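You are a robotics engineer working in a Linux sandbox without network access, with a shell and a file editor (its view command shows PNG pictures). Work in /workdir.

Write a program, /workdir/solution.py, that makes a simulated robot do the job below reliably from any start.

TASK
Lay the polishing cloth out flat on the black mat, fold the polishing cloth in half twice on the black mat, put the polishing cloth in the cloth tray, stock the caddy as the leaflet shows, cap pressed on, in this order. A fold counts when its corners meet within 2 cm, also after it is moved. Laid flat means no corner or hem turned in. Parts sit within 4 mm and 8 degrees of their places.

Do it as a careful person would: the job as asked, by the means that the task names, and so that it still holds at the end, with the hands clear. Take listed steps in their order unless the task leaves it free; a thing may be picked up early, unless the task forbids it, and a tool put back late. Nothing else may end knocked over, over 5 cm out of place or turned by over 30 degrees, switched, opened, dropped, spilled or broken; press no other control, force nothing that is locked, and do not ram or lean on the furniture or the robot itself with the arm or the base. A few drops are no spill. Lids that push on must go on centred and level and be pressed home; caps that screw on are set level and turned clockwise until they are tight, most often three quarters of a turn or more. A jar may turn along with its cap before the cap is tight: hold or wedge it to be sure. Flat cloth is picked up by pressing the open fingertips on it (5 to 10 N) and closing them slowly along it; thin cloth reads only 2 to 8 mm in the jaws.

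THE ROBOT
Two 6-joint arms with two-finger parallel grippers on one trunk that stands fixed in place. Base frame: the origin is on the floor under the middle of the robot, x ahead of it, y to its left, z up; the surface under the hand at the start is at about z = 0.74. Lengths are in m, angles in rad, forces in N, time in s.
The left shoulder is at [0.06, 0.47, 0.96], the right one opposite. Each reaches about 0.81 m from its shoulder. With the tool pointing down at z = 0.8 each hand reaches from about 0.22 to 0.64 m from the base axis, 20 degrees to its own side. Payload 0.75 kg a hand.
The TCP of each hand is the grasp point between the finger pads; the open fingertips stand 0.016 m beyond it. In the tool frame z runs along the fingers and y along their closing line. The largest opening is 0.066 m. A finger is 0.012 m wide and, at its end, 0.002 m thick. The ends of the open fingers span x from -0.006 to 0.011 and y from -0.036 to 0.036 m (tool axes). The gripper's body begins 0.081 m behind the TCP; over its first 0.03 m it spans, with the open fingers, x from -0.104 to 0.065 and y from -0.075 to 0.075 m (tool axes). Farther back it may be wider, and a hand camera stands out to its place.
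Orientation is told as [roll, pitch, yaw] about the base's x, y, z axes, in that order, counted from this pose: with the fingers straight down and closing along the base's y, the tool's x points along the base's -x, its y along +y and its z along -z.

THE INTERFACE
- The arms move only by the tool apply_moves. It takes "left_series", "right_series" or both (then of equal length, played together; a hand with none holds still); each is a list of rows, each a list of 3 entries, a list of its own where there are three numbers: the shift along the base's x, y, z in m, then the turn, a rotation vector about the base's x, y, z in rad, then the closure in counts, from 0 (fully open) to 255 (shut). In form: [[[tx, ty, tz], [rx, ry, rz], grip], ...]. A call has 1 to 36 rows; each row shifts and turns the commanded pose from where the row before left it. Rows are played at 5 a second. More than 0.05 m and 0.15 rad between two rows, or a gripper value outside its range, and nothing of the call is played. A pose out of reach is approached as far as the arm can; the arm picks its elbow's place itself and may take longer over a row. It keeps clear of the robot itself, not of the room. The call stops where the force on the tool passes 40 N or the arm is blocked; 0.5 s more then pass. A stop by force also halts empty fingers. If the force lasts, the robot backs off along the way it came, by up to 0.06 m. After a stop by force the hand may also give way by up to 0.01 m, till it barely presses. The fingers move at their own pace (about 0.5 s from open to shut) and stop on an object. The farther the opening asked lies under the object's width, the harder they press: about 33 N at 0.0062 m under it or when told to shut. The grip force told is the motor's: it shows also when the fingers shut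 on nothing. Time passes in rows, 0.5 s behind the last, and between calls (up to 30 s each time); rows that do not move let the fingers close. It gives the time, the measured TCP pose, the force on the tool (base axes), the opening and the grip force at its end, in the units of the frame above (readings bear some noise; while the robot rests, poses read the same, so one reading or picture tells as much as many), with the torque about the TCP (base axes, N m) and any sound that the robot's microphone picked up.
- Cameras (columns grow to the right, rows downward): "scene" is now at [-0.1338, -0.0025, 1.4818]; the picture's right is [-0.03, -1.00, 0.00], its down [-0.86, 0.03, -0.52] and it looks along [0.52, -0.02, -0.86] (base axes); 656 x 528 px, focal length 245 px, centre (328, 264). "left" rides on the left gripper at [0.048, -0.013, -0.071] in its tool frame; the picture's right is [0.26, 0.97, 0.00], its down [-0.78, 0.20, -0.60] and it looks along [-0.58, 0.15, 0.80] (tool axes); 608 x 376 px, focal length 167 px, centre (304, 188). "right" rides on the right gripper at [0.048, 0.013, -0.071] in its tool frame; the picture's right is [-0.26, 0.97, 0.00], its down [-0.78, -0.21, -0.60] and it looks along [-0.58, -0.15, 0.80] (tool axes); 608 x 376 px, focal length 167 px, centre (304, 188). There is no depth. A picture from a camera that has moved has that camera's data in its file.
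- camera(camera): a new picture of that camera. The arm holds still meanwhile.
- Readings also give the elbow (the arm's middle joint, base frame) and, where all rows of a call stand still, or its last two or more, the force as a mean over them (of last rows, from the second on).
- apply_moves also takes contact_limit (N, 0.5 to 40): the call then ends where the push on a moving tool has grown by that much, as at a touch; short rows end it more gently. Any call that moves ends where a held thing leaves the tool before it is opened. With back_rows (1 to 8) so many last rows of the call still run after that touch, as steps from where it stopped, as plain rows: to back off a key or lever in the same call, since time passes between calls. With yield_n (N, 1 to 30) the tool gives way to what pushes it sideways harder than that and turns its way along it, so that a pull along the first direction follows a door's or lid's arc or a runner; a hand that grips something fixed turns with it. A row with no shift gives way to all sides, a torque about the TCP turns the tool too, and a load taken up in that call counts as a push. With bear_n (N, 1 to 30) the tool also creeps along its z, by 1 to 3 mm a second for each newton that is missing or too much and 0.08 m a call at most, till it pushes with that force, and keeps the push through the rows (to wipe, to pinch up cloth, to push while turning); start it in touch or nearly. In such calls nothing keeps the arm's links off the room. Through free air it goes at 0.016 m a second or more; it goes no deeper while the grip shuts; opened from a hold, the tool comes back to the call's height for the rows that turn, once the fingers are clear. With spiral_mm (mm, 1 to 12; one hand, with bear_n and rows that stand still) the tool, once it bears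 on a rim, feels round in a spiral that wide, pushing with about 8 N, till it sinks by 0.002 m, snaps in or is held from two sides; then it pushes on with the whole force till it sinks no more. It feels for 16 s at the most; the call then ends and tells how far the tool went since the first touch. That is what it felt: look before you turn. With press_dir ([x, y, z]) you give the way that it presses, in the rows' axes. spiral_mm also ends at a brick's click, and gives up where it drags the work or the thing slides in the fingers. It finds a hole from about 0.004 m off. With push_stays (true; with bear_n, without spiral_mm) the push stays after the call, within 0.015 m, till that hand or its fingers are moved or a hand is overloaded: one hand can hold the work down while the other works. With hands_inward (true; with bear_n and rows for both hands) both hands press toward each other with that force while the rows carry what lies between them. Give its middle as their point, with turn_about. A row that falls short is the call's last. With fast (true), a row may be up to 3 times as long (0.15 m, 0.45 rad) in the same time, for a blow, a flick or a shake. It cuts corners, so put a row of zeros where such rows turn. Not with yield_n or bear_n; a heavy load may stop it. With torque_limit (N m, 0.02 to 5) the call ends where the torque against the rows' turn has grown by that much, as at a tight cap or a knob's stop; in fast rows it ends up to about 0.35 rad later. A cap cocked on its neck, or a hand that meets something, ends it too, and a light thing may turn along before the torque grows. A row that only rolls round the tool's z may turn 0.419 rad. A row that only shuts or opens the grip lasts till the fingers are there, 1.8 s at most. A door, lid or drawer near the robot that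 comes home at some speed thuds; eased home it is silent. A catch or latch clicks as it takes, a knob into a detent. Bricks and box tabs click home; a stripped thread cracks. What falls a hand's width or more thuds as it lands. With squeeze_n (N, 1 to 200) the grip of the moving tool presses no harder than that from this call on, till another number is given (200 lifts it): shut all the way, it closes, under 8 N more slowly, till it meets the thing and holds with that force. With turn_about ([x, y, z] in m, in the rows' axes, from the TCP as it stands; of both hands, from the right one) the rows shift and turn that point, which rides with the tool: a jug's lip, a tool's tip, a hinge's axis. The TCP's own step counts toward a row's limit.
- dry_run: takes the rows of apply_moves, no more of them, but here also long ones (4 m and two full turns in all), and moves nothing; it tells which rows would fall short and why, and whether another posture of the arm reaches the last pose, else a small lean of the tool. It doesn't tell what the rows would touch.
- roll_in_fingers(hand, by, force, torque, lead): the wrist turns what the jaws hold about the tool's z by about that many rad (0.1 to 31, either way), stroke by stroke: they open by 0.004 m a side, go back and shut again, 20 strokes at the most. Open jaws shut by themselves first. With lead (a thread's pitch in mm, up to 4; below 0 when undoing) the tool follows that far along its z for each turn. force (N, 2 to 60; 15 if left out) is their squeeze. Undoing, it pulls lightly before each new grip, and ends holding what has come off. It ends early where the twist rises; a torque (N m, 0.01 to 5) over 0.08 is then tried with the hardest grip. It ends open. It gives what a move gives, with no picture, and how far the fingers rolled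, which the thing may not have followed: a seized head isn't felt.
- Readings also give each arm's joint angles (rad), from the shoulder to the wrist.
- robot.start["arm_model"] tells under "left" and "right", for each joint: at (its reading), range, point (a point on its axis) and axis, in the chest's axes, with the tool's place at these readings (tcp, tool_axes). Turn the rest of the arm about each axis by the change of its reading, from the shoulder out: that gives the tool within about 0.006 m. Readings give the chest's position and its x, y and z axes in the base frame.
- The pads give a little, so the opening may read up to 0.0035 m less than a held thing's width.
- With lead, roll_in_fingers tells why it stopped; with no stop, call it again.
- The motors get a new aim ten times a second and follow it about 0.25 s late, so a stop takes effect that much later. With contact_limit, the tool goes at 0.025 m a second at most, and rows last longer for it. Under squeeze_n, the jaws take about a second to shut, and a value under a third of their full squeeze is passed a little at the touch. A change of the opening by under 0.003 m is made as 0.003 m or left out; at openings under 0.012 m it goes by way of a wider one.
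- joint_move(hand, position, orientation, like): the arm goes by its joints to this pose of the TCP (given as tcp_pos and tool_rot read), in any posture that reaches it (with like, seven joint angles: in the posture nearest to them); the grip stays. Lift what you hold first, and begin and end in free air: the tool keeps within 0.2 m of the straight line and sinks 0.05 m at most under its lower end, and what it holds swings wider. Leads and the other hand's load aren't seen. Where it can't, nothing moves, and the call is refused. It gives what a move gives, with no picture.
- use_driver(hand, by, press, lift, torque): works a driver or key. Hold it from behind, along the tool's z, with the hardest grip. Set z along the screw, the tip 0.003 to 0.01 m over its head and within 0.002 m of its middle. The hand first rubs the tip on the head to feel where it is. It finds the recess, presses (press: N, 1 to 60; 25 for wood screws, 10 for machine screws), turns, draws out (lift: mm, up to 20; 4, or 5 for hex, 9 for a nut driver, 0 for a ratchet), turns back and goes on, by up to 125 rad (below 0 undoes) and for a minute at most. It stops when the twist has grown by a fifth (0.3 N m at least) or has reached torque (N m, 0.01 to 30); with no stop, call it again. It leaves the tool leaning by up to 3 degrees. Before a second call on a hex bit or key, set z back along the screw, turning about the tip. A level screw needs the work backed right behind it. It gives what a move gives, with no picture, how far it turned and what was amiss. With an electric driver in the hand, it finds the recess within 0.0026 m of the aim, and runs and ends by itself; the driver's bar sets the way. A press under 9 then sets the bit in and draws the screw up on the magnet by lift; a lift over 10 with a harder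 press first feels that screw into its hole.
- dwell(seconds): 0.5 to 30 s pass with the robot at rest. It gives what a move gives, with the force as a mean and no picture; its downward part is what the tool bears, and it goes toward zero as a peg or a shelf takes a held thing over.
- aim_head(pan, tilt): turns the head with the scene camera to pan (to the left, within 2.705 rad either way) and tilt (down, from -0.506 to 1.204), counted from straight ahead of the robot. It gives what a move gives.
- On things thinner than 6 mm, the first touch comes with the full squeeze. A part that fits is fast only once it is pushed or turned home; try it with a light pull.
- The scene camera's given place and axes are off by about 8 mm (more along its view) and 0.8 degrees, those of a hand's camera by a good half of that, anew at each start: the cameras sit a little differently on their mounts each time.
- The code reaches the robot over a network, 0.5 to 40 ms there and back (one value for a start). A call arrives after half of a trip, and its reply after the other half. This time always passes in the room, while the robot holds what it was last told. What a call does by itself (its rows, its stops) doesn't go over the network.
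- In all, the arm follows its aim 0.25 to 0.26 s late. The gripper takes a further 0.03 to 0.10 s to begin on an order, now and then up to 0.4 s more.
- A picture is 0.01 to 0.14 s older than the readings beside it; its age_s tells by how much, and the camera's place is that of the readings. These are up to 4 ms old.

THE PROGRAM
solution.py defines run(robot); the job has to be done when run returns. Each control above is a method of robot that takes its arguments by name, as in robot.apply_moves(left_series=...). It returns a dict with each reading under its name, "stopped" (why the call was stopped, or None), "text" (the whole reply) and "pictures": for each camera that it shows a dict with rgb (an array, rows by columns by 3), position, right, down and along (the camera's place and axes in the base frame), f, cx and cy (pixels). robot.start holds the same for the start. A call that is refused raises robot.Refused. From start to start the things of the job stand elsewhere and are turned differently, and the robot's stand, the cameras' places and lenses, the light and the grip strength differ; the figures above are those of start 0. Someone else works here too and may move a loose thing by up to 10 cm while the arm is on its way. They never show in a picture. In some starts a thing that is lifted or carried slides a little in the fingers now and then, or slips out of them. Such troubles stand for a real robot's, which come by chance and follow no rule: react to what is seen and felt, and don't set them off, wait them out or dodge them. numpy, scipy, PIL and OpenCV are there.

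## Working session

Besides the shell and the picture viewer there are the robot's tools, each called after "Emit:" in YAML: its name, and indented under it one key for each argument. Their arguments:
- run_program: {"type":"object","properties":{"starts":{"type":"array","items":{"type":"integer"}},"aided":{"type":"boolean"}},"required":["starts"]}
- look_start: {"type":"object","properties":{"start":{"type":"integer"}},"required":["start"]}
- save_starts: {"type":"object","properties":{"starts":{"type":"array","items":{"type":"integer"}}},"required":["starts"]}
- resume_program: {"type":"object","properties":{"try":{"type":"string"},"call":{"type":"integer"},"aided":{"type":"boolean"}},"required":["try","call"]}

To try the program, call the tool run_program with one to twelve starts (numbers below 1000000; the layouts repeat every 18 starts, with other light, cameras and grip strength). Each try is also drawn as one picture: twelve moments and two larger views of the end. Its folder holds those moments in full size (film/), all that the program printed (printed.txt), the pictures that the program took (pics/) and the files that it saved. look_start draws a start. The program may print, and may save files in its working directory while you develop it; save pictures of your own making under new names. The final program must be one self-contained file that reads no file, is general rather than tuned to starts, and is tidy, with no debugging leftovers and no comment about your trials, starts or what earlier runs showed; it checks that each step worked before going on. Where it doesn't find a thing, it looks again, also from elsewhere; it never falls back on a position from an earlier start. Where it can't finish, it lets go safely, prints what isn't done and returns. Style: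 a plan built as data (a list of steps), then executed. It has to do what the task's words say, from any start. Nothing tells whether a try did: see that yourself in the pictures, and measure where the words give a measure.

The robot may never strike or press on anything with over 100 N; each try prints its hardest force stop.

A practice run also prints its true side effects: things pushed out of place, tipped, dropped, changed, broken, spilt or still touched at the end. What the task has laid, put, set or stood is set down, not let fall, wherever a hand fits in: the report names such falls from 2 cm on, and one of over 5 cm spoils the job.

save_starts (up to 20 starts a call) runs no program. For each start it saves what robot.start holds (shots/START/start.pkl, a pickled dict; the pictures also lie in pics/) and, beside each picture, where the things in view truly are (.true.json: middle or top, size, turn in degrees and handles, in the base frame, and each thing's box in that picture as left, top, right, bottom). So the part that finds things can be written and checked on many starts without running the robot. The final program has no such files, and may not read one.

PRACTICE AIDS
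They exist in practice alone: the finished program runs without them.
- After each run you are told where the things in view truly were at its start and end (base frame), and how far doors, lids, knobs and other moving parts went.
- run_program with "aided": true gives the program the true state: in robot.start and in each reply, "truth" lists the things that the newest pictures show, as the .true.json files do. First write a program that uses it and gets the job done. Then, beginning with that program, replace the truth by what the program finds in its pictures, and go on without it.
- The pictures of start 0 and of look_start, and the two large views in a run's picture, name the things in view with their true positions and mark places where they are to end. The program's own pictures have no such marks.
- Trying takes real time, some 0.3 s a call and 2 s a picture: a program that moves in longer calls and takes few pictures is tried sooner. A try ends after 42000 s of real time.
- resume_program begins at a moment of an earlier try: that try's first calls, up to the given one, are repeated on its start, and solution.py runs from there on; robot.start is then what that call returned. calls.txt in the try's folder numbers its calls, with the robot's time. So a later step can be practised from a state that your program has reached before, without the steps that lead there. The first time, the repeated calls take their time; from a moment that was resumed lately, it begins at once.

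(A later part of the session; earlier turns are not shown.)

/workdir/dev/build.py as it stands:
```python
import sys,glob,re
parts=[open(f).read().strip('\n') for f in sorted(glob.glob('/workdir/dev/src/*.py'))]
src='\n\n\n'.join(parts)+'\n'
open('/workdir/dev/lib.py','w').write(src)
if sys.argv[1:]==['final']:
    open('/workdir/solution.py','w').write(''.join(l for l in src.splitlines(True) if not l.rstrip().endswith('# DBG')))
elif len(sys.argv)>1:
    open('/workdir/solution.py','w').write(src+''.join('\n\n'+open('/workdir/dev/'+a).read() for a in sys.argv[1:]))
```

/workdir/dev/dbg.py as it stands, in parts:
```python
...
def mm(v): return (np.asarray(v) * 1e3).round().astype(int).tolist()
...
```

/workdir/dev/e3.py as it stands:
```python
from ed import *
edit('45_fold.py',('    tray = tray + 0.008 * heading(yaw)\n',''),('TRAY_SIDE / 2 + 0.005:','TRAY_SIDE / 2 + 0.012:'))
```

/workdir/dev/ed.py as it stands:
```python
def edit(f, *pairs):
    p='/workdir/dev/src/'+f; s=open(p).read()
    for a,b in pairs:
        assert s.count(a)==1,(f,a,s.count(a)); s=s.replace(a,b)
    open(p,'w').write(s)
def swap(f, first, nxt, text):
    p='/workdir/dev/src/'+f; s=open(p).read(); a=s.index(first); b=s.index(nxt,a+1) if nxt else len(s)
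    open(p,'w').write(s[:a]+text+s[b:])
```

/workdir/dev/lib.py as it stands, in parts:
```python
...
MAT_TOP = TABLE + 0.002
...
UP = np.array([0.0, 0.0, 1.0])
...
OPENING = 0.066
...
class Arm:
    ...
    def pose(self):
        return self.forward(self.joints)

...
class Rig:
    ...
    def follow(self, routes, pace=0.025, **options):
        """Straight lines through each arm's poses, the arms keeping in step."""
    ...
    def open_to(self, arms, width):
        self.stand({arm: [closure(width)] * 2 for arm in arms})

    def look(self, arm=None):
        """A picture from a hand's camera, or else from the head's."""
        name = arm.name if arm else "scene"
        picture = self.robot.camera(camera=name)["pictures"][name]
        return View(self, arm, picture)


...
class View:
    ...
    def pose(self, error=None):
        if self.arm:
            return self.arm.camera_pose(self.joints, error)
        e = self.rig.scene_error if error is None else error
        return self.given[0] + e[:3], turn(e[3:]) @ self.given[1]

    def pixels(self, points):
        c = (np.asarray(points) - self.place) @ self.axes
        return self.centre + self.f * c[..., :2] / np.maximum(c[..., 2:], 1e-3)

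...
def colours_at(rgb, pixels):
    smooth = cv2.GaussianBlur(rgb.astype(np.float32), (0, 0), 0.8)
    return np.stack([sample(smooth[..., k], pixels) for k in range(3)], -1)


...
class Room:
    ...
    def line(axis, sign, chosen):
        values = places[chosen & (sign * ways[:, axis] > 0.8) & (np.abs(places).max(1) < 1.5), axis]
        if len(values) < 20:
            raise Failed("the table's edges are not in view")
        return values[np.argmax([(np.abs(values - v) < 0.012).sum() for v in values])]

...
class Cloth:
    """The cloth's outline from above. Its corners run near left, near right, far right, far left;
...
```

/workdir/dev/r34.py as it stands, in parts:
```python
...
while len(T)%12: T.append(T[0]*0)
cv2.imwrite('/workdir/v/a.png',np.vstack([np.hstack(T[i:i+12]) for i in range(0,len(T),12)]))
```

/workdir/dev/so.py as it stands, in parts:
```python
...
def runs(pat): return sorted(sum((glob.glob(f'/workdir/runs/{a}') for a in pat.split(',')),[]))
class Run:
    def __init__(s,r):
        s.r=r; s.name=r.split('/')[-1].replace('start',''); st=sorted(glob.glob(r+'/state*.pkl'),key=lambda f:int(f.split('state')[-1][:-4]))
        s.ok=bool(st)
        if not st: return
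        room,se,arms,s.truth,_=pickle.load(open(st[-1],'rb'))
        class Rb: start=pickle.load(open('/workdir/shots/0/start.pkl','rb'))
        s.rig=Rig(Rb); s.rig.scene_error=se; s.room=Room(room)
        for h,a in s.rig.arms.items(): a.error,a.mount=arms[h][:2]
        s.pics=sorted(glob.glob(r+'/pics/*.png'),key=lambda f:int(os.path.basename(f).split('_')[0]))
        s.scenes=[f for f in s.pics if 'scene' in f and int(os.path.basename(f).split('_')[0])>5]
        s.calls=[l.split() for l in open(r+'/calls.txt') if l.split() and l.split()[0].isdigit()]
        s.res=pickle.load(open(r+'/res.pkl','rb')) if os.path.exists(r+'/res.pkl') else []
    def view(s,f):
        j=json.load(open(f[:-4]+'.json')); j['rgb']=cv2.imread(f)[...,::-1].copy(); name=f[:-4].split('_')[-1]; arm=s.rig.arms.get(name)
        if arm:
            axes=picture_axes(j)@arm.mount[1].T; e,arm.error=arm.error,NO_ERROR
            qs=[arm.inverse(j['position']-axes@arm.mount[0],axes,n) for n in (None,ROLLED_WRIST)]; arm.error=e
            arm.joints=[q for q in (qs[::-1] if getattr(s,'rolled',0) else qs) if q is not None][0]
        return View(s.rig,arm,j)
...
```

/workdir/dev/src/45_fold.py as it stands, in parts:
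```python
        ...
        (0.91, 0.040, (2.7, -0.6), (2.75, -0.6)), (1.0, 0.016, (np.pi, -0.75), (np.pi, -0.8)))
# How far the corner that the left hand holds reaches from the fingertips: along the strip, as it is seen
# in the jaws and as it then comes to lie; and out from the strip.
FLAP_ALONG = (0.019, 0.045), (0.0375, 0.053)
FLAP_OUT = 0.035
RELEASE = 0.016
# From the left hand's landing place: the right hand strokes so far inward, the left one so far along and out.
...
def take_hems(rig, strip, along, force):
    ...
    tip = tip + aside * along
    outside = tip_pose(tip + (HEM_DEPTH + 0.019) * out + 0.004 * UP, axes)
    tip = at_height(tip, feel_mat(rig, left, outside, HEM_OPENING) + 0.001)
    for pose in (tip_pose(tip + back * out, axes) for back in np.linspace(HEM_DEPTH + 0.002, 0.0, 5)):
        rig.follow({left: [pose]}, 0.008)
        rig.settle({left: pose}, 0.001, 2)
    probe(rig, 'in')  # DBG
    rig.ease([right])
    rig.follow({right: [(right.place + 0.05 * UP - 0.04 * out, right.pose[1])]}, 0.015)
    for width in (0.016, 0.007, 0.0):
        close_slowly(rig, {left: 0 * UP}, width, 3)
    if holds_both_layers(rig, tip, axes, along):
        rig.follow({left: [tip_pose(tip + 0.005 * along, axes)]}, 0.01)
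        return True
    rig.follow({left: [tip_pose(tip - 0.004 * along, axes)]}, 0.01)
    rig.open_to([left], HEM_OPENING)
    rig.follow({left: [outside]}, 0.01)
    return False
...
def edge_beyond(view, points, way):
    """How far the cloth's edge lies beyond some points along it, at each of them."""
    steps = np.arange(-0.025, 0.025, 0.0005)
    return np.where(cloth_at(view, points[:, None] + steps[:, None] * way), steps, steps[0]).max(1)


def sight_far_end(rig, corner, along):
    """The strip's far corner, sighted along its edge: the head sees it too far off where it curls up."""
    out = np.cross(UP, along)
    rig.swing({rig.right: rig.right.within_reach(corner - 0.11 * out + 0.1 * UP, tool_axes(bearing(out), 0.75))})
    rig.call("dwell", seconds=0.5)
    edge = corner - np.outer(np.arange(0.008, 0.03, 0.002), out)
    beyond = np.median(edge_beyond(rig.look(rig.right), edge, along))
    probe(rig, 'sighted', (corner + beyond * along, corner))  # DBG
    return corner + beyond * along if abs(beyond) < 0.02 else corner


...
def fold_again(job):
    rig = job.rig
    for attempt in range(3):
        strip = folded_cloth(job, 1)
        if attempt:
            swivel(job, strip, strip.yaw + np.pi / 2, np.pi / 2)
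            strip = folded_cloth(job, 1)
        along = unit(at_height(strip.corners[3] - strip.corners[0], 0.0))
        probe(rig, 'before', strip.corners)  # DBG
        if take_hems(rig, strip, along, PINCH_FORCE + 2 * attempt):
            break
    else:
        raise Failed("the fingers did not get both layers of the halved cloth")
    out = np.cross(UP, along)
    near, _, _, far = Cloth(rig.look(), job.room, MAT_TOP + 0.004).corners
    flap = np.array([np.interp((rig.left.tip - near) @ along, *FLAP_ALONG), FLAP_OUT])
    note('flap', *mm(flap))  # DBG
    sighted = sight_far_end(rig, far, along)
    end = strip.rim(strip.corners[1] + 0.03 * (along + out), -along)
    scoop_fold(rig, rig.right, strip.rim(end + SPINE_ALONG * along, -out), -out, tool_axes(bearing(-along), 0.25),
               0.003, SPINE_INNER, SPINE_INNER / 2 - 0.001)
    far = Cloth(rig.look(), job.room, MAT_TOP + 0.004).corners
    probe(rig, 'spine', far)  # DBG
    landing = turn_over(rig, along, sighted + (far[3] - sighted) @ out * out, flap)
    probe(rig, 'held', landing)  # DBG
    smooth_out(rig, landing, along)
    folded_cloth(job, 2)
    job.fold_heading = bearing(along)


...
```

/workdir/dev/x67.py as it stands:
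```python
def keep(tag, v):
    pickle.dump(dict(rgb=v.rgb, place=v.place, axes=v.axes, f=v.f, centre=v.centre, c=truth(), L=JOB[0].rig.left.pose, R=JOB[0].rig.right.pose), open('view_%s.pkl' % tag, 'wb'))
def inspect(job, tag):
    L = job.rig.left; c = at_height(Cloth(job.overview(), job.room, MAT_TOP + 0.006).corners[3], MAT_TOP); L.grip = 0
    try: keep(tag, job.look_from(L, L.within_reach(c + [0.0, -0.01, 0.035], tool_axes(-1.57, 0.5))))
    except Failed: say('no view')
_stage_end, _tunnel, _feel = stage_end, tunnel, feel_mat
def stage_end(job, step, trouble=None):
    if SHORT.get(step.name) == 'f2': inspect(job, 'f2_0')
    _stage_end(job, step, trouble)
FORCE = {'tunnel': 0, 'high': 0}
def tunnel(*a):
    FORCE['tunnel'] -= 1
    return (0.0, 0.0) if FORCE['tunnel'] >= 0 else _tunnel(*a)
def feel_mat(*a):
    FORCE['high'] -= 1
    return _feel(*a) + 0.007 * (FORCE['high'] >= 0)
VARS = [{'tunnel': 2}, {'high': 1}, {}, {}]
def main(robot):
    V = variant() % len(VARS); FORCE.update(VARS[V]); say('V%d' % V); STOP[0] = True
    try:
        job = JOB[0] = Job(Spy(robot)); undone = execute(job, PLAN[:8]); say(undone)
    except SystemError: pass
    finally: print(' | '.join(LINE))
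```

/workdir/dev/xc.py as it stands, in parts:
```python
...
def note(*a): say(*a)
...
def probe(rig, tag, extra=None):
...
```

Emit:
resume_program:
  try: "runs/168_start672"
  call: 176
  aided: true

```text
start 672: the program ran to its end; ended at 256 s after 2 calls; force stops 0; side effects: lens cloth is still touched; picture: runs/172_start672/film.png
truly, at the start (base frame, m): polishing cloth middle [0.333, 0.284, 0.739], its own corners [[0.195, 0.444, 0.712], [0.194, 0.141, 0.707], [0.476, 0.131, 0.744], [0.481, 0.433, 0.741]], 100% lying open; black mat top [0.455, -0.05, 0.742], turned -90.0 degrees; cloth tray top [0.365, -0.395, 0.744], turned -90.0 degrees; cleaning caddy middle [0.591, 0.314, 0.756], turned 40.0 degrees; dropper bottle middle [0.611, -0.399, 0.78], turned -141.0 degrees; dust blower middle [0.501, -0.579, 0.797], turned -57.0 degrees; swab tube middle [0.602, -0.299, 0.78], turned -66.0 degrees; dropper cap middle [0.647, -0.464, 0.75], turned -48.0 degrees; cloth tray middle [0.365, -0.395, 0.752], turned -90.0 degrees
truly, at the end (base frame, m): polishing cloth middle [0.425, -0.03, 0.746], its own corners [[0.296, 0.035, 0.76], [0.562, 0.051, 0.743], [0.565, 0.053, 0.746], [0.289, 0.036, 0.764]], 49% lying open; black mat top [0.455, -0.05, 0.742], turned -90.0 degrees; cloth tray top [0.365, -0.395, 0.744], turned -90.0 degrees; cleaning caddy middle [0.591, 0.314, 0.756], turned 40.0 degrees; dropper bottle middle [0.611, -0.399, 0.78], turned -141.0 degrees; dust blower middle [0.501, -0.579, 0.797], turned -57.0 degrees; swab tube middle [0.602, -0.299, 0.78], turned -66.0 degrees; dropper cap middle [0.647, -0.464, 0.75], turned -48.0 degrees; cloth tray middle [0.365, -0.395, 0.752], turned -90.0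 degrees
```

```bash
cd /workdir/dev; cat > r39.py <<'EOF'
from so import *
T=[]
for r in runs(sys.argv[1]):
    R=Run('/workdir/runs/168_start'+r[-3:]); P=sorted(glob.glob(r+'/pics/*.png')); d={x['tag']:x for x in R.res if x['stage']=='f2'}
    v=R.view([f for f in P if 'right' in f][-1]); R.rolled=1; R.view([f for f in P if 'left' in f][-1]); L=R.rig.left; ax=L.pose[1]
    G=L.tip+np.arange(.07,-.03,-.00035)[:,None,None]*-ax[:,2]+np.arange(-.07,.07,.00035)[:,None]*ax[:,0]
    im=np.clip(255*(colours_at(v.rgb,v.pixels(G))[...,::-1]/255)**.7,0,255).astype(np.uint8).copy()
    for b in range(0,70,10): cv2.line(im,(190,int(200-b/.35)),(210,int(200-b/.35)),(0,0,255),1)
    al=d['front']['extra'][3]; U=np.array([al,np.cross(UP,al)]).T*1e3; c=lambda t:d[t]['c'][[1,2,3,0]]@U
    e=c('end')[2:]-c('end')[:2].mean(0)-d['held']['L']@U+c('held')[:2].mean(0)
    for p,col in zip(e,((255,0,0),(255,255,255))): cv2.circle(im,(int(200-p[0]/.35),int(200-p[1]/.35)),4,col,1)
    cv2.putText(im,r[-3:],(2,16),0,.5,(0,0,255),2); T.append(np.vstack([im[:,:400],cv2.resize(v.rgb[...,::-1],(400,247))]))
cv2.imwrite('/workdir/v/a.png',np.hstack(T))
EOF
python3 r39.py '169*,17[0-2]*'
```

```text
(no output)
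```

View /workdir/v/a.png

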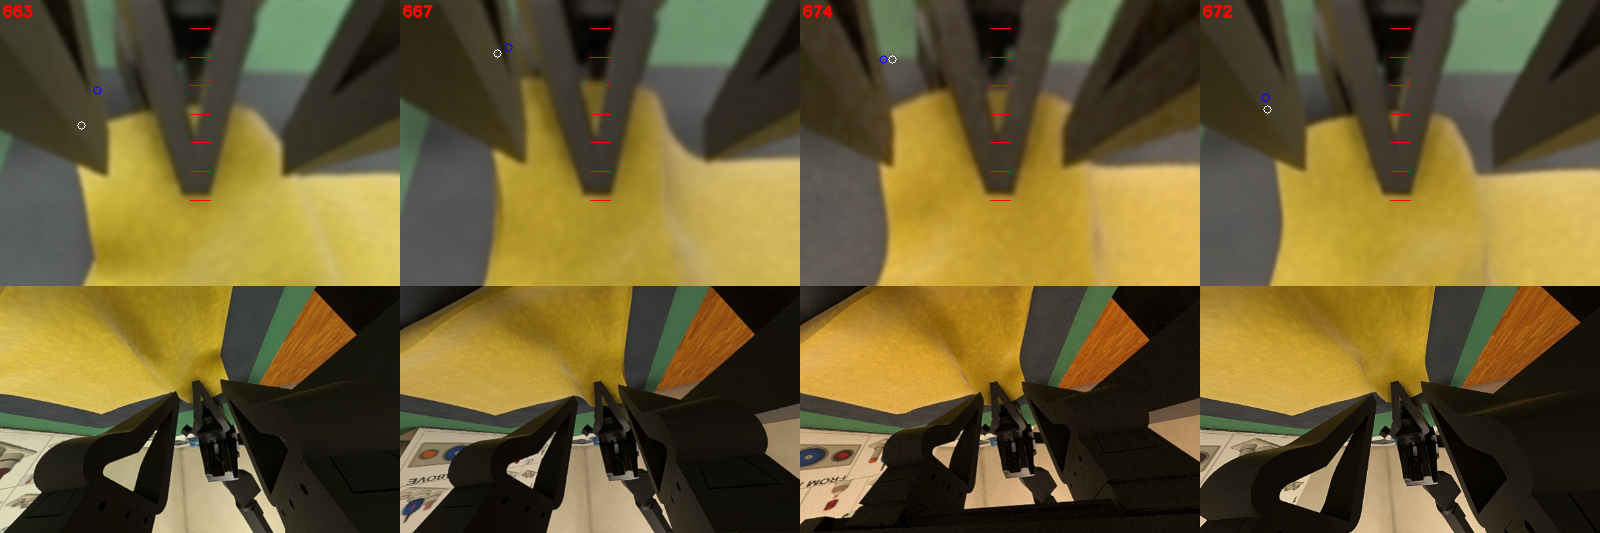

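```bash
cd /workdir/dev; cat > e4.py <<'EOF'
from ed import *
edit('45_fold.py',
('''# How far the corner that the left hand holds reaches from the fingertips: along the strip, as it is seen
# in the jaws and as it then comes to lie; and out from the strip.
FLAP_ALONG = (0.019, 0.045), (0.0375, 0.053)
FLAP_OUT = 0.035
''','''# How far the corner that the left hand holds reaches from the fingertips, along the strip and out from it:
# the least and the most as it is seen in the jaws, and as it then comes to lie.
FLAP_ALONG = (0.027, 0.053), (0.031, 0.057)
FLAP_OUT = (0.027, 0.044), (0.028, 0.049)
'''),
('''    rig.follow({right: [(right.place + 0.05 * UP - 0.04 * out, right.pose[1])]}, 0.015)
''','''    rig.follow({right: [(right.place + 0.065 * UP - 0.04 * out, right.pose[1])]}, 0.015)
    rig.open_to([right], OPENING)
'''),
('def sight_far_end(','''def held_flap(rig):
    """How far the corner in the left jaws will lie from the fingertips, as the right hand's camera sees it."""
    view, tip, (aside, _, back) = rig.look(rig.right), rig.left.tip, -rig.left.pose[1].T
    end = 0.04 + np.median(edge_beyond(view, tip + 0.04 * aside + np.outer(np.arange(0.0, 0.016, 0.002), back), aside))
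    hem = 0.03 + edge_beyond(view, tip + 0.03 * back + np.outer(np.arange(-0.01, 0.025, 0.001), aside), back).max()
    probe(rig, 'flap', (end, hem, rig.left.pose))  # DBG
    note('seen', *mm([end, hem]))  # DBG
    return np.array([np.interp(end, *FLAP_ALONG), np.interp(hem, *FLAP_OUT)])


def sight_far_end('''),
('''    near, _, _, far = Cloth(rig.look(), job.room, MAT_TOP + 0.004).corners
    flap = np.array([np.interp((rig.left.tip - near) @ along, *FLAP_ALONG), FLAP_OUT])
''','''    flap = held_flap(rig)
    far = Cloth(rig.look(), job.room, MAT_TOP + 0.004).corners[3]
'''))
EOF
PYTHONPATH=. python3 e4.py; sed -i "s/^VARS = .*/VARS = [{}]/" x67.py; cd ..; rm -f v/lock*; python3 dev/build.py dbg.py xh.py xc.py x67.py
```

```text
(no output)
```

Emit:
run_program:
  starts: [675,676,677,678,679,680,681,682,683,684,685,686]
  aided: true

```text
start 675: the program ran to its end; ended at 513 s after 346 calls; force stops 0; side effects: none; picture: runs/173_start675/film.png
truly, at the start (base frame, m): polishing cloth middle [0.35, 0.335, 0.74], its own corners [[0.223, 0.517, 0.741], [0.19, 0.22, 0.706], [0.468, 0.161, 0.743], [0.521, 0.458, 0.741]], 100% lying open; black mat top [0.455, -0.05, 0.742], turned -90.0 degrees; cloth tray top [0.394, -0.402, 0.744], turned -95.0 degrees; cleaning caddy middle [0.578, 0.24, 0.756], turned -138.0 degrees; dropper bottle middle [0.579, -0.333, 0.78], turned -178.0 degrees; dust blower middle [0.579, -0.467, 0.797], turned 62.0 degrees; swab tube middle [0.652, -0.556, 0.78], turned -134.0 degrees; dropper cap middle [0.582, -0.547, 0.75], turned -125.0 degrees; cloth tray middle [0.394, -0.402, 0.752], turned -95.0 degrees
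truly, at the end (base frame, m): polishing cloth middle [0.397, -0.41, 0.749], its own corners [[0.331, -0.332, 0.75], [0.333, -0.33, 0.745], [0.335, -0.324, 0.748], [0.335, -0.334, 0.749]], 27% lying open; black mat top [0.455, -0.05, 0.742], turned -90.0 degrees; cloth tray top [0.394, -0.402, 0.744], turned -95.0 degrees; cleaning caddy middle [0.578, 0.24, 0.756], turned -138.0 degrees; dropper bottle middle [0.579, -0.333, 0.78], turned -178.0 degrees; dust blower middle [0.579, -0.467, 0.797], turned 62.0 degrees; swab tube middle [0.652, -0.556, 0.78], turned -134.0 degrees; dropper cap middle [0.582, -0.547, 0.75], turned -125.0 degrees; cloth tray middle [0.394, -0.402, 0.752], turned -95.0 degrees
V0 | F2,2,-8,4 | F0,6,-9,2 | F1,2,-8,5 | flat8 | turn@193 7,5 | t1/7 | dz-1.8 | s0.0 | seen 39 36 | flap 43 39 | f2@310 x 6 -2 3 y -1 1 0 W8 | dz-1.7 | w3.4 | tray@346 x 2 2 -2 y 6 -4 -2 W10 | []

start 676: the program ran to its end; ended at 371 s after 276 calls; force stops 0; side effects: none; picture: runs/173_start676/film.png
truly, at the start (base frame, m): polishing cloth middle [0.418, 0.292, 0.743], its own corners [[0.298, 0.476, 0.741], [0.238, 0.181, 0.741], [0.534, 0.117, 0.744], [0.588, 0.389, 0.744]], 100% lying open; black mat top [0.455, -0.05, 0.742], turned -90.0 degrees; cloth tray top [0.408, -0.408, 0.744], turned -95.0 degrees; cleaning caddy middle [0.598, 0.298, 0.756], turned 126.0 degrees; dropper bottle middle [0.617, -0.411, 0.78], turned 164.0 degrees; dust blower middle [0.481, -0.591, 0.797], turned -20.0 degrees; swab tube middle [0.666, -0.576, 0.78], turned 98.0 degrees; dropper cap middle [0.685, -0.323, 0.75], turned 83.0 degrees; cloth tray middle [0.408, -0.408, 0.752], turned -95.0 degrees
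truly, at the end (base frame, m): polishing cloth middle [0.408, -0.402, 0.75], its own corners [[0.355, -0.319, 0.751], [0.344, -0.324, 0.745], [0.343, -0.321, 0.747], [0.348, -0.324, 0.749]], 26% lying open; black mat top [0.455, -0.05, 0.742], turned -90.0 degrees; cloth tray top [0.408, -0.408, 0.744], turned -95.0 degrees; cleaning caddy middle [0.598, 0.298, 0.756], turned 126.0 degrees; dropper bottle middle [0.617, -0.411, 0.78], turned 164.0 degrees; dust blower middle [0.481, -0.591, 0.797], turned -20.0 degrees; swab tube middle [0.666, -0.576, 0.78], turned 98.0 degrees; dropper cap middle [0.685, -0.323, 0.75], turned 83.0 degrees; cloth tray middle [0.408, -0.408, 0.752], turned -95.0 degrees
V0 | F-2,0,-2,1 | flat3 | turn@120 7,6 | t-4/6 | dz-1.7 | s0.0 | seen 46 38 | flap 50 42 | f2@241 x 4 0 13 y 2 -2 -15 W20 | dz-1.9 | w10.4 | tray@276 x -1 4 11 y 3 0 5 W13 | []

start 677: the program ran to its end; ended at 391 s after 272 calls; force stops 0; side effects: none; picture: runs/173_start677/film.png
truly, at the start (base frame, m): polishing cloth middle [0.35, 0.292, 0.74], its own corners [[0.216, 0.469, 0.741], [0.188, 0.169, 0.713], [0.475, 0.123, 0.742], [0.516, 0.422, 0.741]], 100% lying open; black mat top [0.455, -0.1, 0.742], turned -90.0 degrees; cloth tray top [0.373, -0.461, 0.744], turned -88.0 degrees; cleaning caddy middle [0.615, 0.242, 0.756], turned -178.0 degrees; dropper bottle middle [0.527, -0.577, 0.78], turned 100.0 degrees; dust blower middle [0.695, -0.478, 0.797], turned -38.0 degrees; swab tube middle [0.597, -0.456, 0.78], turned -54.0 degrees; dropper cap middle [0.632, -0.402, 0.75], turned -170.0 degrees; cloth tray middle [0.373, -0.461, 0.752], turned -88.0 degrees
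truly, at the end (base frame, m): polishing cloth middle [0.498, -0.033, 0.748], its own corners [[0.567, 0.034, 0.748], [0.556, 0.047, 0.743], [0.563, 0.048, 0.745], [0.56, 0.049, 0.746]], 26% lying open; black mat top [0.455, -0.1, 0.742], turned -90.0 degrees; cloth tray top [0.373, -0.461, 0.744], turned -88.0 degrees; cleaning caddy middle [0.615, 0.242, 0.756], turned -178.0 degrees; dropper bottle middle [0.527, -0.577, 0.78], turned 100.0 degrees; dust blower middle [0.695, -0.478, 0.797], turned -38.0 degrees; swab tube middle [0.597, -0.456, 0.78], turned -54.0 degrees; dropper cap middle [0.632, -0.402, 0.75], turned -170.0 degrees; cloth tray middle [0.373, -0.461, 0.752], turned -88.0 degrees
Could not fold the cloth in half again: the robot refused a move (it found no way there; nothing moved).
V0 | F3,2,0,6 | flat5 | turn@148 6,6 | t2/8 | dz-2.6 | s0.0 | seen 40 34 | flap 44 37 | FAIL@267 | f2 x 7 4 11 y 1 2 -13 W18

start 678: the program ran to its end; ended at 411 s after 295 calls; force stops 0; side effects: none; picture: runs/173_start678/film.png
truly, at the start (base frame, m): polishing cloth middle [0.349, 0.283, 0.74], its own corners [[0.189, 0.424, 0.716], [0.208, 0.123, 0.741], [0.51, 0.147, 0.742], [0.481, 0.448, 0.741]], 100% lying open; black mat top [0.455, -0.1, 0.742], turned -90.0 degrees; cloth tray top [0.368, -0.452, 0.744], turned -88.0 degrees; cleaning caddy middle [0.593, 0.322, 0.756], turned -171.0 degrees; dropper bottle middle [0.646, -0.459, 0.78], turned 123.0 degrees; dust blower middle [0.528, -0.578, 0.797], turned 176.0 degrees; swab tube middle [0.45, -0.627, 0.78], turned -31.0 degrees; dropper cap middle [0.686, -0.524, 0.75], turned -96.0 degrees; cloth tray middle [0.368, -0.452, 0.752], turned -88.0 degrees
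truly, at the end (base frame, m): polishing cloth middle [0.374, -0.445, 0.749], its own corners [[0.295, -0.389, 0.749], [0.308, -0.36, 0.745], [0.31, -0.358, 0.748], [0.31, -0.376, 0.75]], 28% lying open; black mat top [0.455, -0.1, 0.742], turned -90.0 degrees; cloth tray top [0.368, -0.452, 0.744], turned -88.0 degrees; cleaning caddy middle [0.593, 0.322, 0.756], turned -171.0 degrees; dropper bottle middle [0.646, -0.459, 0.78], turned 123.0 degrees; dust blower middle [0.528, -0.578, 0.797], turned 176.0 degrees; swab tube middle [0.45, -0.627, 0.78], turned -31.0 degrees; dropper cap middle [0.686, -0.524, 0.75], turned -96.0 degrees; cloth tray middle [0.368, -0.452, 0.752], turned -88.0 degrees
V0 | F2,-1,-3,0 | flat4 | turn@132 6,3 | t-1/8 | dz-2.6 | s0.0 | seen 38 39 | flap 42 43 | f2@255 x 4 -5 -14 y -1 -2 6 W19 | dz-1.0 | w3.6 | tray@295 x 2 2 -13 y 2 -16 -29 W34 | []

start 679: the program ran to its end; ended at 438 s after 315 calls; force stops 0; side effects: none; picture: runs/173_start679/film.png
truly, at the start (base frame, m): polishing cloth middle [0.355, 0.367, 0.74], its own corners [[0.24, 0.557, 0.741], [0.191, 0.264, 0.702], [0.462, 0.185, 0.742], [0.533, 0.479, 0.741]], 100% lying open; black mat top [0.455, -0.05, 0.742], turned -90.0 degrees; cloth tray top [0.408, -0.308, 0.745], turned 87.0 degrees; cleaning caddy middle [0.537, 0.284, 0.756], turned -101.0 degrees; dropper bottle middle [0.512, -0.464, 0.78], turned 158.0 degrees; dust blower middle [0.656, -0.552, 0.797], turned 6.0 degrees; swab tube middle [0.441, -0.505, 0.78], turned -87.0 degrees; dropper cap middle [0.684, -0.435, 0.75], turned 91.0 degrees; cloth tray middle [0.408, -0.308, 0.753], turned 87.0 degrees
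truly, at the end (base frame, m): polishing cloth middle [0.411, -0.312, 0.75], its own corners [[0.348, -0.238, 0.752], [0.349, -0.225, 0.747], [0.353, -0.222, 0.75], [0.351, -0.236, 0.751]], 27% lying open; black mat top [0.455, -0.05, 0.742], turned -90.0 degrees; cloth tray top [0.408, -0.308, 0.745], turned 87.0 degrees; cleaning caddy middle [0.579, 0.274, 0.756], turned -101.0 degrees; dropper bottle middle [0.512, -0.464, 0.78], turned 158.0 degrees; dust blower middle [0.656, -0.552, 0.797], turned 6.0 degrees; swab tube middle [0.441, -0.505, 0.78], turned -87.0 degrees; dropper cap middle [0.684, -0.435, 0.75], turned 91.0 degrees; cloth tray middle [0.408, -0.308, 0.753], turned 87.0 degrees
V0 | hover 0.84 [0, 1, 0] | F2,3,-5,4 | flat4 | turn@158 7,4 | t-2/9 | dz-2.2 | s0.0 | seen 45 39 | flap 49 43 | f2@280 x 5 -7 -5 y -2 -2 -7 W14 | dz-1.7 | w3.5 | tray@315 x 4 2 -1 y 3 -11 -13 W17 | []

start 680: the program ran to its end; ended at 431 s after 317 calls; force stops 0; side effects: none; picture: runs/173_start680/film.png
truly, at the start (base frame, m): polishing cloth middle [0.339, 0.299, 0.74], its own corners [[0.195, 0.463, 0.726], [0.191, 0.161, 0.712], [0.479, 0.142, 0.745], [0.492, 0.444, 0.741]], 100% lying open; black mat top [0.455, -0.05, 0.742], turned -90.0 degrees; cloth tray top [0.373, -0.397, 0.744], turned -94.0 degrees; cleaning caddy middle [0.558, 0.228, 0.757], turned 66.0 degrees; dropper bottle middle [0.442, -0.601, 0.78], turned -68.0 degrees; dust blower middle [0.59, -0.461, 0.797], turned 141.0 degrees; swab tube middle [0.623, -0.374, 0.78], turned 97.0 degrees; dropper cap middle [0.529, -0.528, 0.75], turned -117.0 degrees; cloth tray middle [0.373, -0.397, 0.752], turned -94.0 degrees
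truly, at the end (base frame, m): polishing cloth middle [0.367, -0.397, 0.749], its own corners [[0.301, -0.327, 0.751], [0.297, -0.323, 0.745], [0.297, -0.319, 0.747], [0.302, -0.325, 0.749]], 28% lying open; black mat top [0.455, -0.05, 0.742], turned -90.0 degrees; cloth tray top [0.373, -0.397, 0.744], turned -94.0 degrees; cleaning caddy middle [0.56, 0.269, 0.756], turned 65.0 degrees; dropper bottle middle [0.442, -0.601, 0.78], turned -68.0 degrees; dust blower middle [0.59, -0.461, 0.797], turned 141.0 degrees; swab tube middle [0.623, -0.374, 0.78], turned 97.0 degrees; dropper cap middle [0.529, -0.528, 0.75], turned -117.0 degrees; cloth tray middle [0.373, -0.397, 0.752], turned -94.0 degrees
V0 | F3,0,-2,1 | flat4 | hover 0.81 [0, 1, 0] | turn@153 4,3 | t0/8 | dz-0.4 | s0.0 | seen 39 36 | flap 43 39 | f2@279 x 5 3 2 y 1 -3 -8 W10 | dz-1.5 | w8.8 | tray@317 x 0 5 4 y 4 -2 -4 W10 | []

start 681: the program ran to its end; ended at 430 s after 297 calls; force stops 0; side effects: none; picture: runs/173_start681/film.png
truly, at the start (base frame, m): polishing cloth middle [0.346, 0.282, 0.74], its own corners [[0.213, 0.46, 0.741], [0.192, 0.161, 0.704], [0.47, 0.111, 0.744], [0.513, 0.411, 0.741]], 100% lying open; black mat top [0.455, -0.05, 0.742], turned -90.0 degrees; cloth tray top [0.393, -0.436, 0.744], turned -88.0 degrees; cleaning caddy middle [0.597, 0.25, 0.756], turned 102.0 degrees; dropper bottle middle [0.652, -0.333, 0.78], turned -154.0 degrees; dust blower middle [0.711, -0.5, 0.797], turned -66.0 degrees; swab tube middle [0.629, -0.405, 0.78], turned 26.0 degrees; dropper cap middle [0.553, -0.335, 0.75], turned 77.0 degrees; cloth tray middle [0.393, -0.436, 0.752], turned -88.0 degrees
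truly, at the end (base frame, m): polishing cloth middle [0.394, -0.431, 0.749], its own corners [[0.325, -0.36, 0.75], [0.32, -0.357, 0.745], [0.322, -0.356, 0.748], [0.332, -0.355, 0.748]], 26% lying open; black mat top [0.455, -0.05, 0.742], turned -90.0 degrees; cloth tray top [0.393, -0.436, 0.744], turned -88.0 degrees; cleaning caddy middle [0.597, 0.25, 0.756], turned 102.0 degrees; dropper bottle middle [0.652, -0.333, 0.78], turned -154.0 degrees; dust blower middle [0.711, -0.5, 0.797], turned -66.0 degrees; swab tube middle [0.629, -0.405, 0.78], turned 26.0 degrees; dropper cap middle [0.553, -0.335, 0.75], turned 77.0 degrees; cloth tray middle [0.393, -0.436, 0.752], turned -88.0 degrees
V0 | F2,1,-5,2 | flat4 | turn@136 7,5 | t1/8 | dz-0.5 | s0.0 | seen 37 38 | flap 41 41 | f2@260 x 6 7 3 y 0 -5 -3 W9 | dz-0.4 | w10.4 | tray@297 x 2 12 5 y 1 2 -3 W13 | []

start 682: the program ran to its end; ended at 406 s after 291 calls; force stops 0; side effects: none; picture: runs/173_start682/film.png
truly, at the start (base frame, m): polishing cloth middle [0.349, 0.298, 0.741], its own corners [[0.213, 0.473, 0.741], [0.188, 0.173, 0.714], [0.477, 0.131, 0.744], [0.514, 0.428, 0.741]], 100% lying open; black mat top [0.455, -0.05, 0.742], turned -90.0 degrees; cloth tray top [0.378, -0.414, 0.744], turned -90.0 degrees; cleaning caddy middle [0.566, 0.367, 0.756], turned -122.0 degrees; dropper bottle middle [0.564, -0.343, 0.78], turned -120.0 degrees; dust blower middle [0.555, -0.435, 0.797], turned -102.0 degrees; swab tube middle [0.662, -0.397, 0.78], turned -64.0 degrees; dropper cap middle [0.672, -0.5, 0.75], turned 95.0 degrees; cloth tray middle [0.378, -0.414, 0.752], turned -90.0 degrees
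truly, at the end (base frame, m): polishing cloth middle [0.388, -0.419, 0.75], its own corners [[0.323, -0.34, 0.75], [0.322, -0.348, 0.745], [0.322, -0.342, 0.747], [0.32, -0.341, 0.749]], 26% lying open; black mat top [0.455, -0.05, 0.742], turned -90.0 degrees; cloth tray top [0.378, -0.414, 0.744], turned -90.0 degrees; cleaning caddy middle [0.566, 0.367, 0.756], turned -122.0 degrees; dropper bottle middle [0.564, -0.343, 0.78], turned -120.0 degrees; dust blower middle [0.555, -0.435, 0.797], turned -102.0 degrees; swab tube middle [0.662, -0.397, 0.78], turned -64.0 degrees; dropper cap middle [0.672, -0.5, 0.75], turned 95.0 degrees; cloth tray middle [0.378, -0.414, 0.752], turned -90.0 degrees
V0 | F1,1,-4,2 | flat4 | turn@133 8,5 | t1/7 | dz-1.7 | s0.0 | seen 42 32 | flap 46 34 | f2@255 x 6 6 10 y 1 2 -11 W16 | dz-0.6 | w3.0 | tray@291 x 0 -2 1 y 6 7 8 W9 | []

start 683: the program ran to its end; ended at 659 s after 426 calls; force stops 0; side effects: none; picture: runs/173_start683/film.png
truly, at the start (base frame, m): polishing cloth middle [0.363, 0.294, 0.754], its own corners [[0.311, 0.366, 0.741], [0.277, 0.201, 0.745], [0.458, 0.208, 0.755], [0.456, 0.375, 0.741]], 37% lying open; black mat top [0.455, -0.05, 0.742], turned -90.0 degrees; cloth tray top [0.405, -0.427, 0.744], turned -105.0 degrees; cleaning caddy middle [0.559, 0.204, 0.757], turned 107.0 degrees; dropper bottle middle [0.753, -0.406, 0.78], turned -103.0 degrees; dust blower middle [0.599, -0.289, 0.797], turned 49.0 degrees; swab tube middle [0.665, -0.5, 0.78], turned 71.0 degrees; dropper cap middle [0.749, -0.347, 0.75], turned 21.0 degrees; cloth tray middle [0.405, -0.427, 0.752], turned -105.0 degrees
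truly, at the end (base frame, m): polishing cloth middle [0.403, -0.429, 0.749], its own corners [[0.356, -0.344, 0.756], [0.358, -0.333, 0.745], [0.361, -0.331, 0.754], [0.359, -0.346, 0.751]], 27% lying open; black mat top [0.455, -0.05, 0.742], turned -90.0 degrees; cloth tray top [0.405, -0.427, 0.744], turned -105.0 degrees; cleaning caddy middle [0.56, 0.259, 0.756], turned 106.0 degrees; dropper bottle middle [0.753, -0.406, 0.78], turned -103.0 degrees; dust blower middle [0.599, -0.289, 0.797], turned 49.0 degrees; swab tube middle [0.665, -0.5, 0.78], turned 71.0 degrees; dropper cap middle [0.749, -0.347, 0.75], turned 21.0 degrees; cloth tray middle [0.405, -0.427, 0.752], turned -105.0 degrees
V0 | F-6,0,-13,-6 | N-5,-2,-1,-15 | SHAKE | N-36,1,-5,-8 | F-7,-1,-8,0 | F-7,-4,-7,-5 | F-10,-4,-2,1 | flat11 | hover 0.83 [1, 0, 0] | turn@261 4,4 | t3/9 | dz-2.2 | s0.0 | seen 45 39 | flap 49 42 | f2@389 x 4 -9 -1 y -1 -2 -8 W13 | dz-1.4 | w3.2 | tray@426 x 3 1 -2 y 2 -13 -11 W16 | []

start 684: the program ran to its end; ended at 471 s after 340 calls; force stops 0; side effects: none; picture: runs/173_start684/film.png
truly, at the start (base frame, m): polishing cloth middle [0.363, 0.294, 0.754], its own corners [[0.311, 0.366, 0.741], [0.277, 0.201, 0.745], [0.458, 0.208, 0.755], [0.456, 0.375, 0.741]], 37% lying open; black mat top [0.455, -0.05, 0.742], turned -90.0 degrees; cloth tray top [0.365, -0.395, 0.744], turned -90.0 degrees; cleaning caddy middle [0.516, 0.227, 0.757], turned -81.0 degrees; dropper bottle middle [0.533, -0.288, 0.78], turned 96.0 degrees; dust blower middle [0.644, -0.338, 0.797], turned 45.0 degrees; swab tube middle [0.545, -0.378, 0.78], turned -37.0 degrees; dropper cap middle [0.367, -0.574, 0.75], turned 5.0 degrees; cloth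 tray middle [0.365, -0.395, 0.752], turned -90.0 degrees
truly, at the end (base frame, m): polishing cloth middle [0.368, -0.394, 0.749], its own corners [[0.297, -0.324, 0.75], [0.303, -0.31, 0.745], [0.305, -0.309, 0.751], [0.307, -0.32, 0.75]], 27% lying open; black mat top [0.455, -0.05, 0.742], turned -90.0 degrees; cloth tray top [0.365, -0.395, 0.744], turned -90.0 degrees; cleaning caddy middle [0.516, 0.266, 0.756], turned -83.0 degrees; dropper bottle middle [0.533, -0.288, 0.78], turned 96.0 degrees; dust blower middle [0.644, -0.338, 0.797], turned 45.0 degrees; swab tube middle [0.545, -0.378, 0.78], turned -37.0 degrees; dropper cap middle [0.367, -0.574, 0.75], turned 5.0 degrees; cloth tray middle [0.365, -0.395, 0.752], turned -90.0 degrees
Could not put the cloth in the tray: the robot refused a move (it found no way there; nothing moved).
V0 | F-9,-5,-1,3 | N-13,4,-2,3 | F-1,4,-3,2 | flat6 | hover 0.82 [0, 1, 0] | turn@176 3,4 | t-5/6 | dz-1.7 | s0.0 | seen 40 35 | flap 44 38 | f2@303 x 2 -1 -1 y -1 -3 -1 W7 | dz-0.9 | w3.5 | FAIL@336 | tray x 2 4 -6 y 1 -10 -14 W17

start 685: the program ran to its end; ended at 381 s after 283 calls; force stops 0; side effects: none; picture: runs/173_start685/film.png
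truly, at the start (base frame, m): polishing cloth middle [0.363, 0.262, 0.742], its own corners [[0.219, 0.43, 0.741], [0.197, 0.129, 0.738], [0.5, 0.102, 0.744], [0.522, 0.401, 0.741]], 100% lying open; black mat top [0.455, -0.05, 0.742], turned -90.0 degrees; cloth tray top [0.397, -0.404, 0.744], turned -90.0 degrees; cleaning caddy middle [0.551, 0.267, 0.756], turned -114.0 degrees; dropper bottle middle [0.555, -0.472, 0.78], turned 18.0 degrees; dust blower middle [0.697, -0.512, 0.797], turned 58.0 degrees; swab tube middle [0.541, -0.601, 0.78], turned 134.0 degrees; dropper cap middle [0.569, -0.357, 0.75], turned -67.0 degrees; cloth tray middle [0.397, -0.404, 0.752], turned -90.0 degrees
truly, at the end (base frame, m): polishing cloth middle [0.4, -0.395, 0.749], its own corners [[0.335, -0.322, 0.75], [0.33, -0.32, 0.745], [0.331, -0.317, 0.748], [0.334, -0.317, 0.749]], 26% lying open; black mat top [0.455, -0.05, 0.742], turned -90.0 degrees; cloth tray top [0.397, -0.404, 0.744], turned -90.0 degrees; cleaning caddy middle [0.551, 0.267, 0.756], turned -114.0 degrees; dropper bottle middle [0.555, -0.472, 0.78], turned 18.0 degrees; dust blower middle [0.697, -0.512, 0.797], turned 58.0 degrees; swab tube middle [0.541, -0.601, 0.78], turned 134.0 degrees; dropper cap middle [0.569, -0.357, 0.75], turned -67.0 degrees; cloth tray middle [0.397, -0.404, 0.752], turned -90.0 degrees
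V0 | F-2,6,-3,5 | flat4 | turn@127 4,3 | t-3/5 | dz-0.1 | s0.0 | seen 43 31 | flap 47 32 | f2@244 x 5 3 4 y 0 -4 -15 W16 | dz-1.2 | w11.2 | tray@283 x 1 4 5 y 3 3 -2 W7 | []

start 686: the program ran to its end; ended at 454 s after 323 calls; force stops 0; side effects: none; picture: runs/173_start686/film.png
truly, at the start (base frame, m): polishing cloth middle [0.363, 0.294, 0.754], its own corners [[0.311, 0.366, 0.741], [0.277, 0.201, 0.745], [0.458, 0.208, 0.755], [0.456, 0.375, 0.741]], 37% lying open; black mat top [0.455, -0.05, 0.742], turned -90.0 degrees; cloth tray top [0.396, -0.436, 0.744], turned -90.0 degrees; cleaning caddy middle [0.557, 0.181, 0.757], turned -103.0 degrees; dropper bottle middle [0.67, -0.318, 0.78], turned 177.0 degrees; dust blower middle [0.609, -0.573, 0.797], turned 76.0 degrees; swab tube middle [0.404, -0.581, 0.78], turned -71.0 degrees; dropper cap middle [0.636, -0.372, 0.75], turned -178.0 degrees; cloth tray middle [0.396, -0.436, 0.752], turned -90.0 degrees
truly, at the end (base frame, m): polishing cloth middle [0.395, -0.441, 0.749], its own corners [[0.326, -0.375, 0.756], [0.332, -0.358, 0.745], [0.331, -0.356, 0.751], [0.331, -0.368, 0.749]], 27% lying open; black mat top [0.455, -0.05, 0.742], turned -90.0 degrees; cloth tray top [0.396, -0.436, 0.744], turned -90.0 degrees; cleaning caddy middle [0.557, 0.267, 0.756], turned -103.0 degrees; dropper bottle middle [0.67, -0.318, 0.78], turned 177.0 degrees; dust blower middle [0.609, -0.573, 0.797], turned 76.0 degrees; swab tube middle [0.404, -0.581, 0.78], turned -71.0 degrees; dropper cap middle [0.636, -0.372, 0.75], turned -178.0 degrees; cloth tray middle [0.396, -0.436, 0.752], turned -90.0 degrees
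V0 | N-19,3,1,1 | F-3,4,-2,3 | flat5 | hover 0.82 [0, 1, 0] | turn@163 1,1 | t-3/5 | dz-2.4 | s0.2 | seen 42 39 | flap 46 43 | f2@287 x 2 -7 -14 y 1 -3 -6 W18 | dz-1.8 | w3.2 | tray@323 x -1 -1 -6 y 2 -10 -17 W21 | []
```

```bash
cd /workdir; python3 dev/r16.py '173*'; python3 dev/r20.py x '173*' | cut -c5-8,44-; for r in 677 684; do tail -12 runs/173_start$r/calls.txt | cut -c1-150 | grep -B1 -A2 -i "refus\|joint_move" | head -8; done; sed -n '264,270p' runs/173_start677/poses.txt | cut -c1-170; sed -n '334,340p' runs/173_start684/poses.txt | cut -c1-170
```

```text
675  -2   1   5  -1   6  -1 |  -3  -0  -3   1   0   0 |  -1  -1  -1   4   0   0 |  -6  -0   1   4   6  -1 |   3
676   4 -10  13 -13   4   2 |   0  -1   0   1   1  -0 |  -3   2  -7   6  -2  -0 |   2  -8   6  -6   3   2 |  10
678 -12   2  -9   8   4  -1 |   0  -0   0  -1   0  -0 | -12   3  -5   7  -2  -1 | -24   5 -14  14   2  -2 |   4
679  -8  -4   2  -5   5  -2 |   0   1   1   0  -0   1 |  -6   2  -6   8  -1  -3 | -14  -1  -2   3   4  -3 |   4
680  -0  -6  -1  -5   5   1 |   0   0   0   0   0   0 |  -4   1  -1   6  -1  -0 |  -4  -5  -2   1   4   1 |   9
681   2  -4  -4   2   6   0 |   0   0  -1   1  -0   1 |  -3  -4  -0   4  -5  -3 |  -1  -8  -5   7   1  -2 |  10
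682   5  -5   4 -13   6   1 |   1   1   1   2   0   0 |  -1   5  -4   8  -0  -0 |   4   1   1  -3   6   0 |   3
683  -7  -5   8  -6   4  -1 |  -0  -0  -1  -0   0   0 |  -5   2  -6   9  -1  -1 | -13  -3   1   4   3  -2 |   3
684  -2  -2  -0   2   2  -1 |   0  -0   0  -0   0   0 | -11   2  -5   8  -1  -1 | -13   1  -5  10   1  -2 |   4
685   1  -9   1 -11   5   0 |   0   1   0  -1  -1  -0 |  -2   5  -6  11  -1  -1 |  -1  -4  -5  -1   3  -1 |  11
686 -11  -5  -7  -3   2   1 |   0   0   1  -1   0  -1 |  -4   7  -1   8  -0   1 | -15   2  -7   4   2   1 |   3
f2: top-low, L4-L3, L2-L1 | pick | tow | tray | w
[-2.8 -4.1  1.1 -4.1  4.5 -0.1 -0.   0.  -0.2  0.2 -0.   0.1 -4.7  2.3 -3.8  7.1 -1.3 -0.8 -7.5 -1.8 -2.9  3.2  3.2 -0.8  5.8]
[5.7 3.6 6.1 6.3 1.4 1.1 0.9 0.4 1.1 0.9 0.4 0.5 3.5 2.7 2.3 2.  1.3 1.1 8.3 3.8 5.1 5.5 1.6 1.5 3.3]
675     38    39     3     3     0   -38     0     3    41     2    -4    -1    -3
676     45    45     0     2    -6   -40    -1     1    39     2     7     0     4
677     41    40     2     3    -2   -36     0     1    37     0     3    -0     4
678     36    38    -2     3     0   -37    -1     6    34     1    -2    -0   -11
679     45    45     2     2    -1   -43    -1     5    37     1    -3    -7    -8
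680     40    39     2     3     0   -40     2     6    35    -2     4    -4    -0
681     36    35     2     3    -0   -36    -0     1    37     1    -3    -4     2
682     41    41     1     2    -1   -40     1     3    43     0     4    -0     5
683     45    44     6     4     0   -43    -1     2    40     1     0     1    -7
684     40    41     8     4    -5   -34     1     6    38    -2    -0     0    -2
685     43    43     4     4    -1   -41    -0     0    40     4     4     2     1
686     37    37     7     4    -1   -40     1     1    34     1    -9    -3   -12
      flap flap2  hFar  rFar mvLow  goal  miss lowFl flapH drift   top   low   ERR
      40.5  40.4   2.9   3.1  -1.3 -39.0   0.1   3.0  38.0   0.8   0.1  -1.5  -2.3
       3.2   3.1   2.8   0.9   1.8   2.9   0.8   2.2   2.7   1.6   4.3   2.4   5.7
      0.18  0.12 -0.21 -0.45 -0.37  0.28  0.23 -0.28  0.58  0.02  0.74  0.26  1.00
261 374.5 s apply_moves
262 378.2 s joint_move
263 378.2 s camera
264 382.2 s apply_moves
337 467.1 s apply_moves
338 471.1 s joint_move
339 471.1 s camera
```

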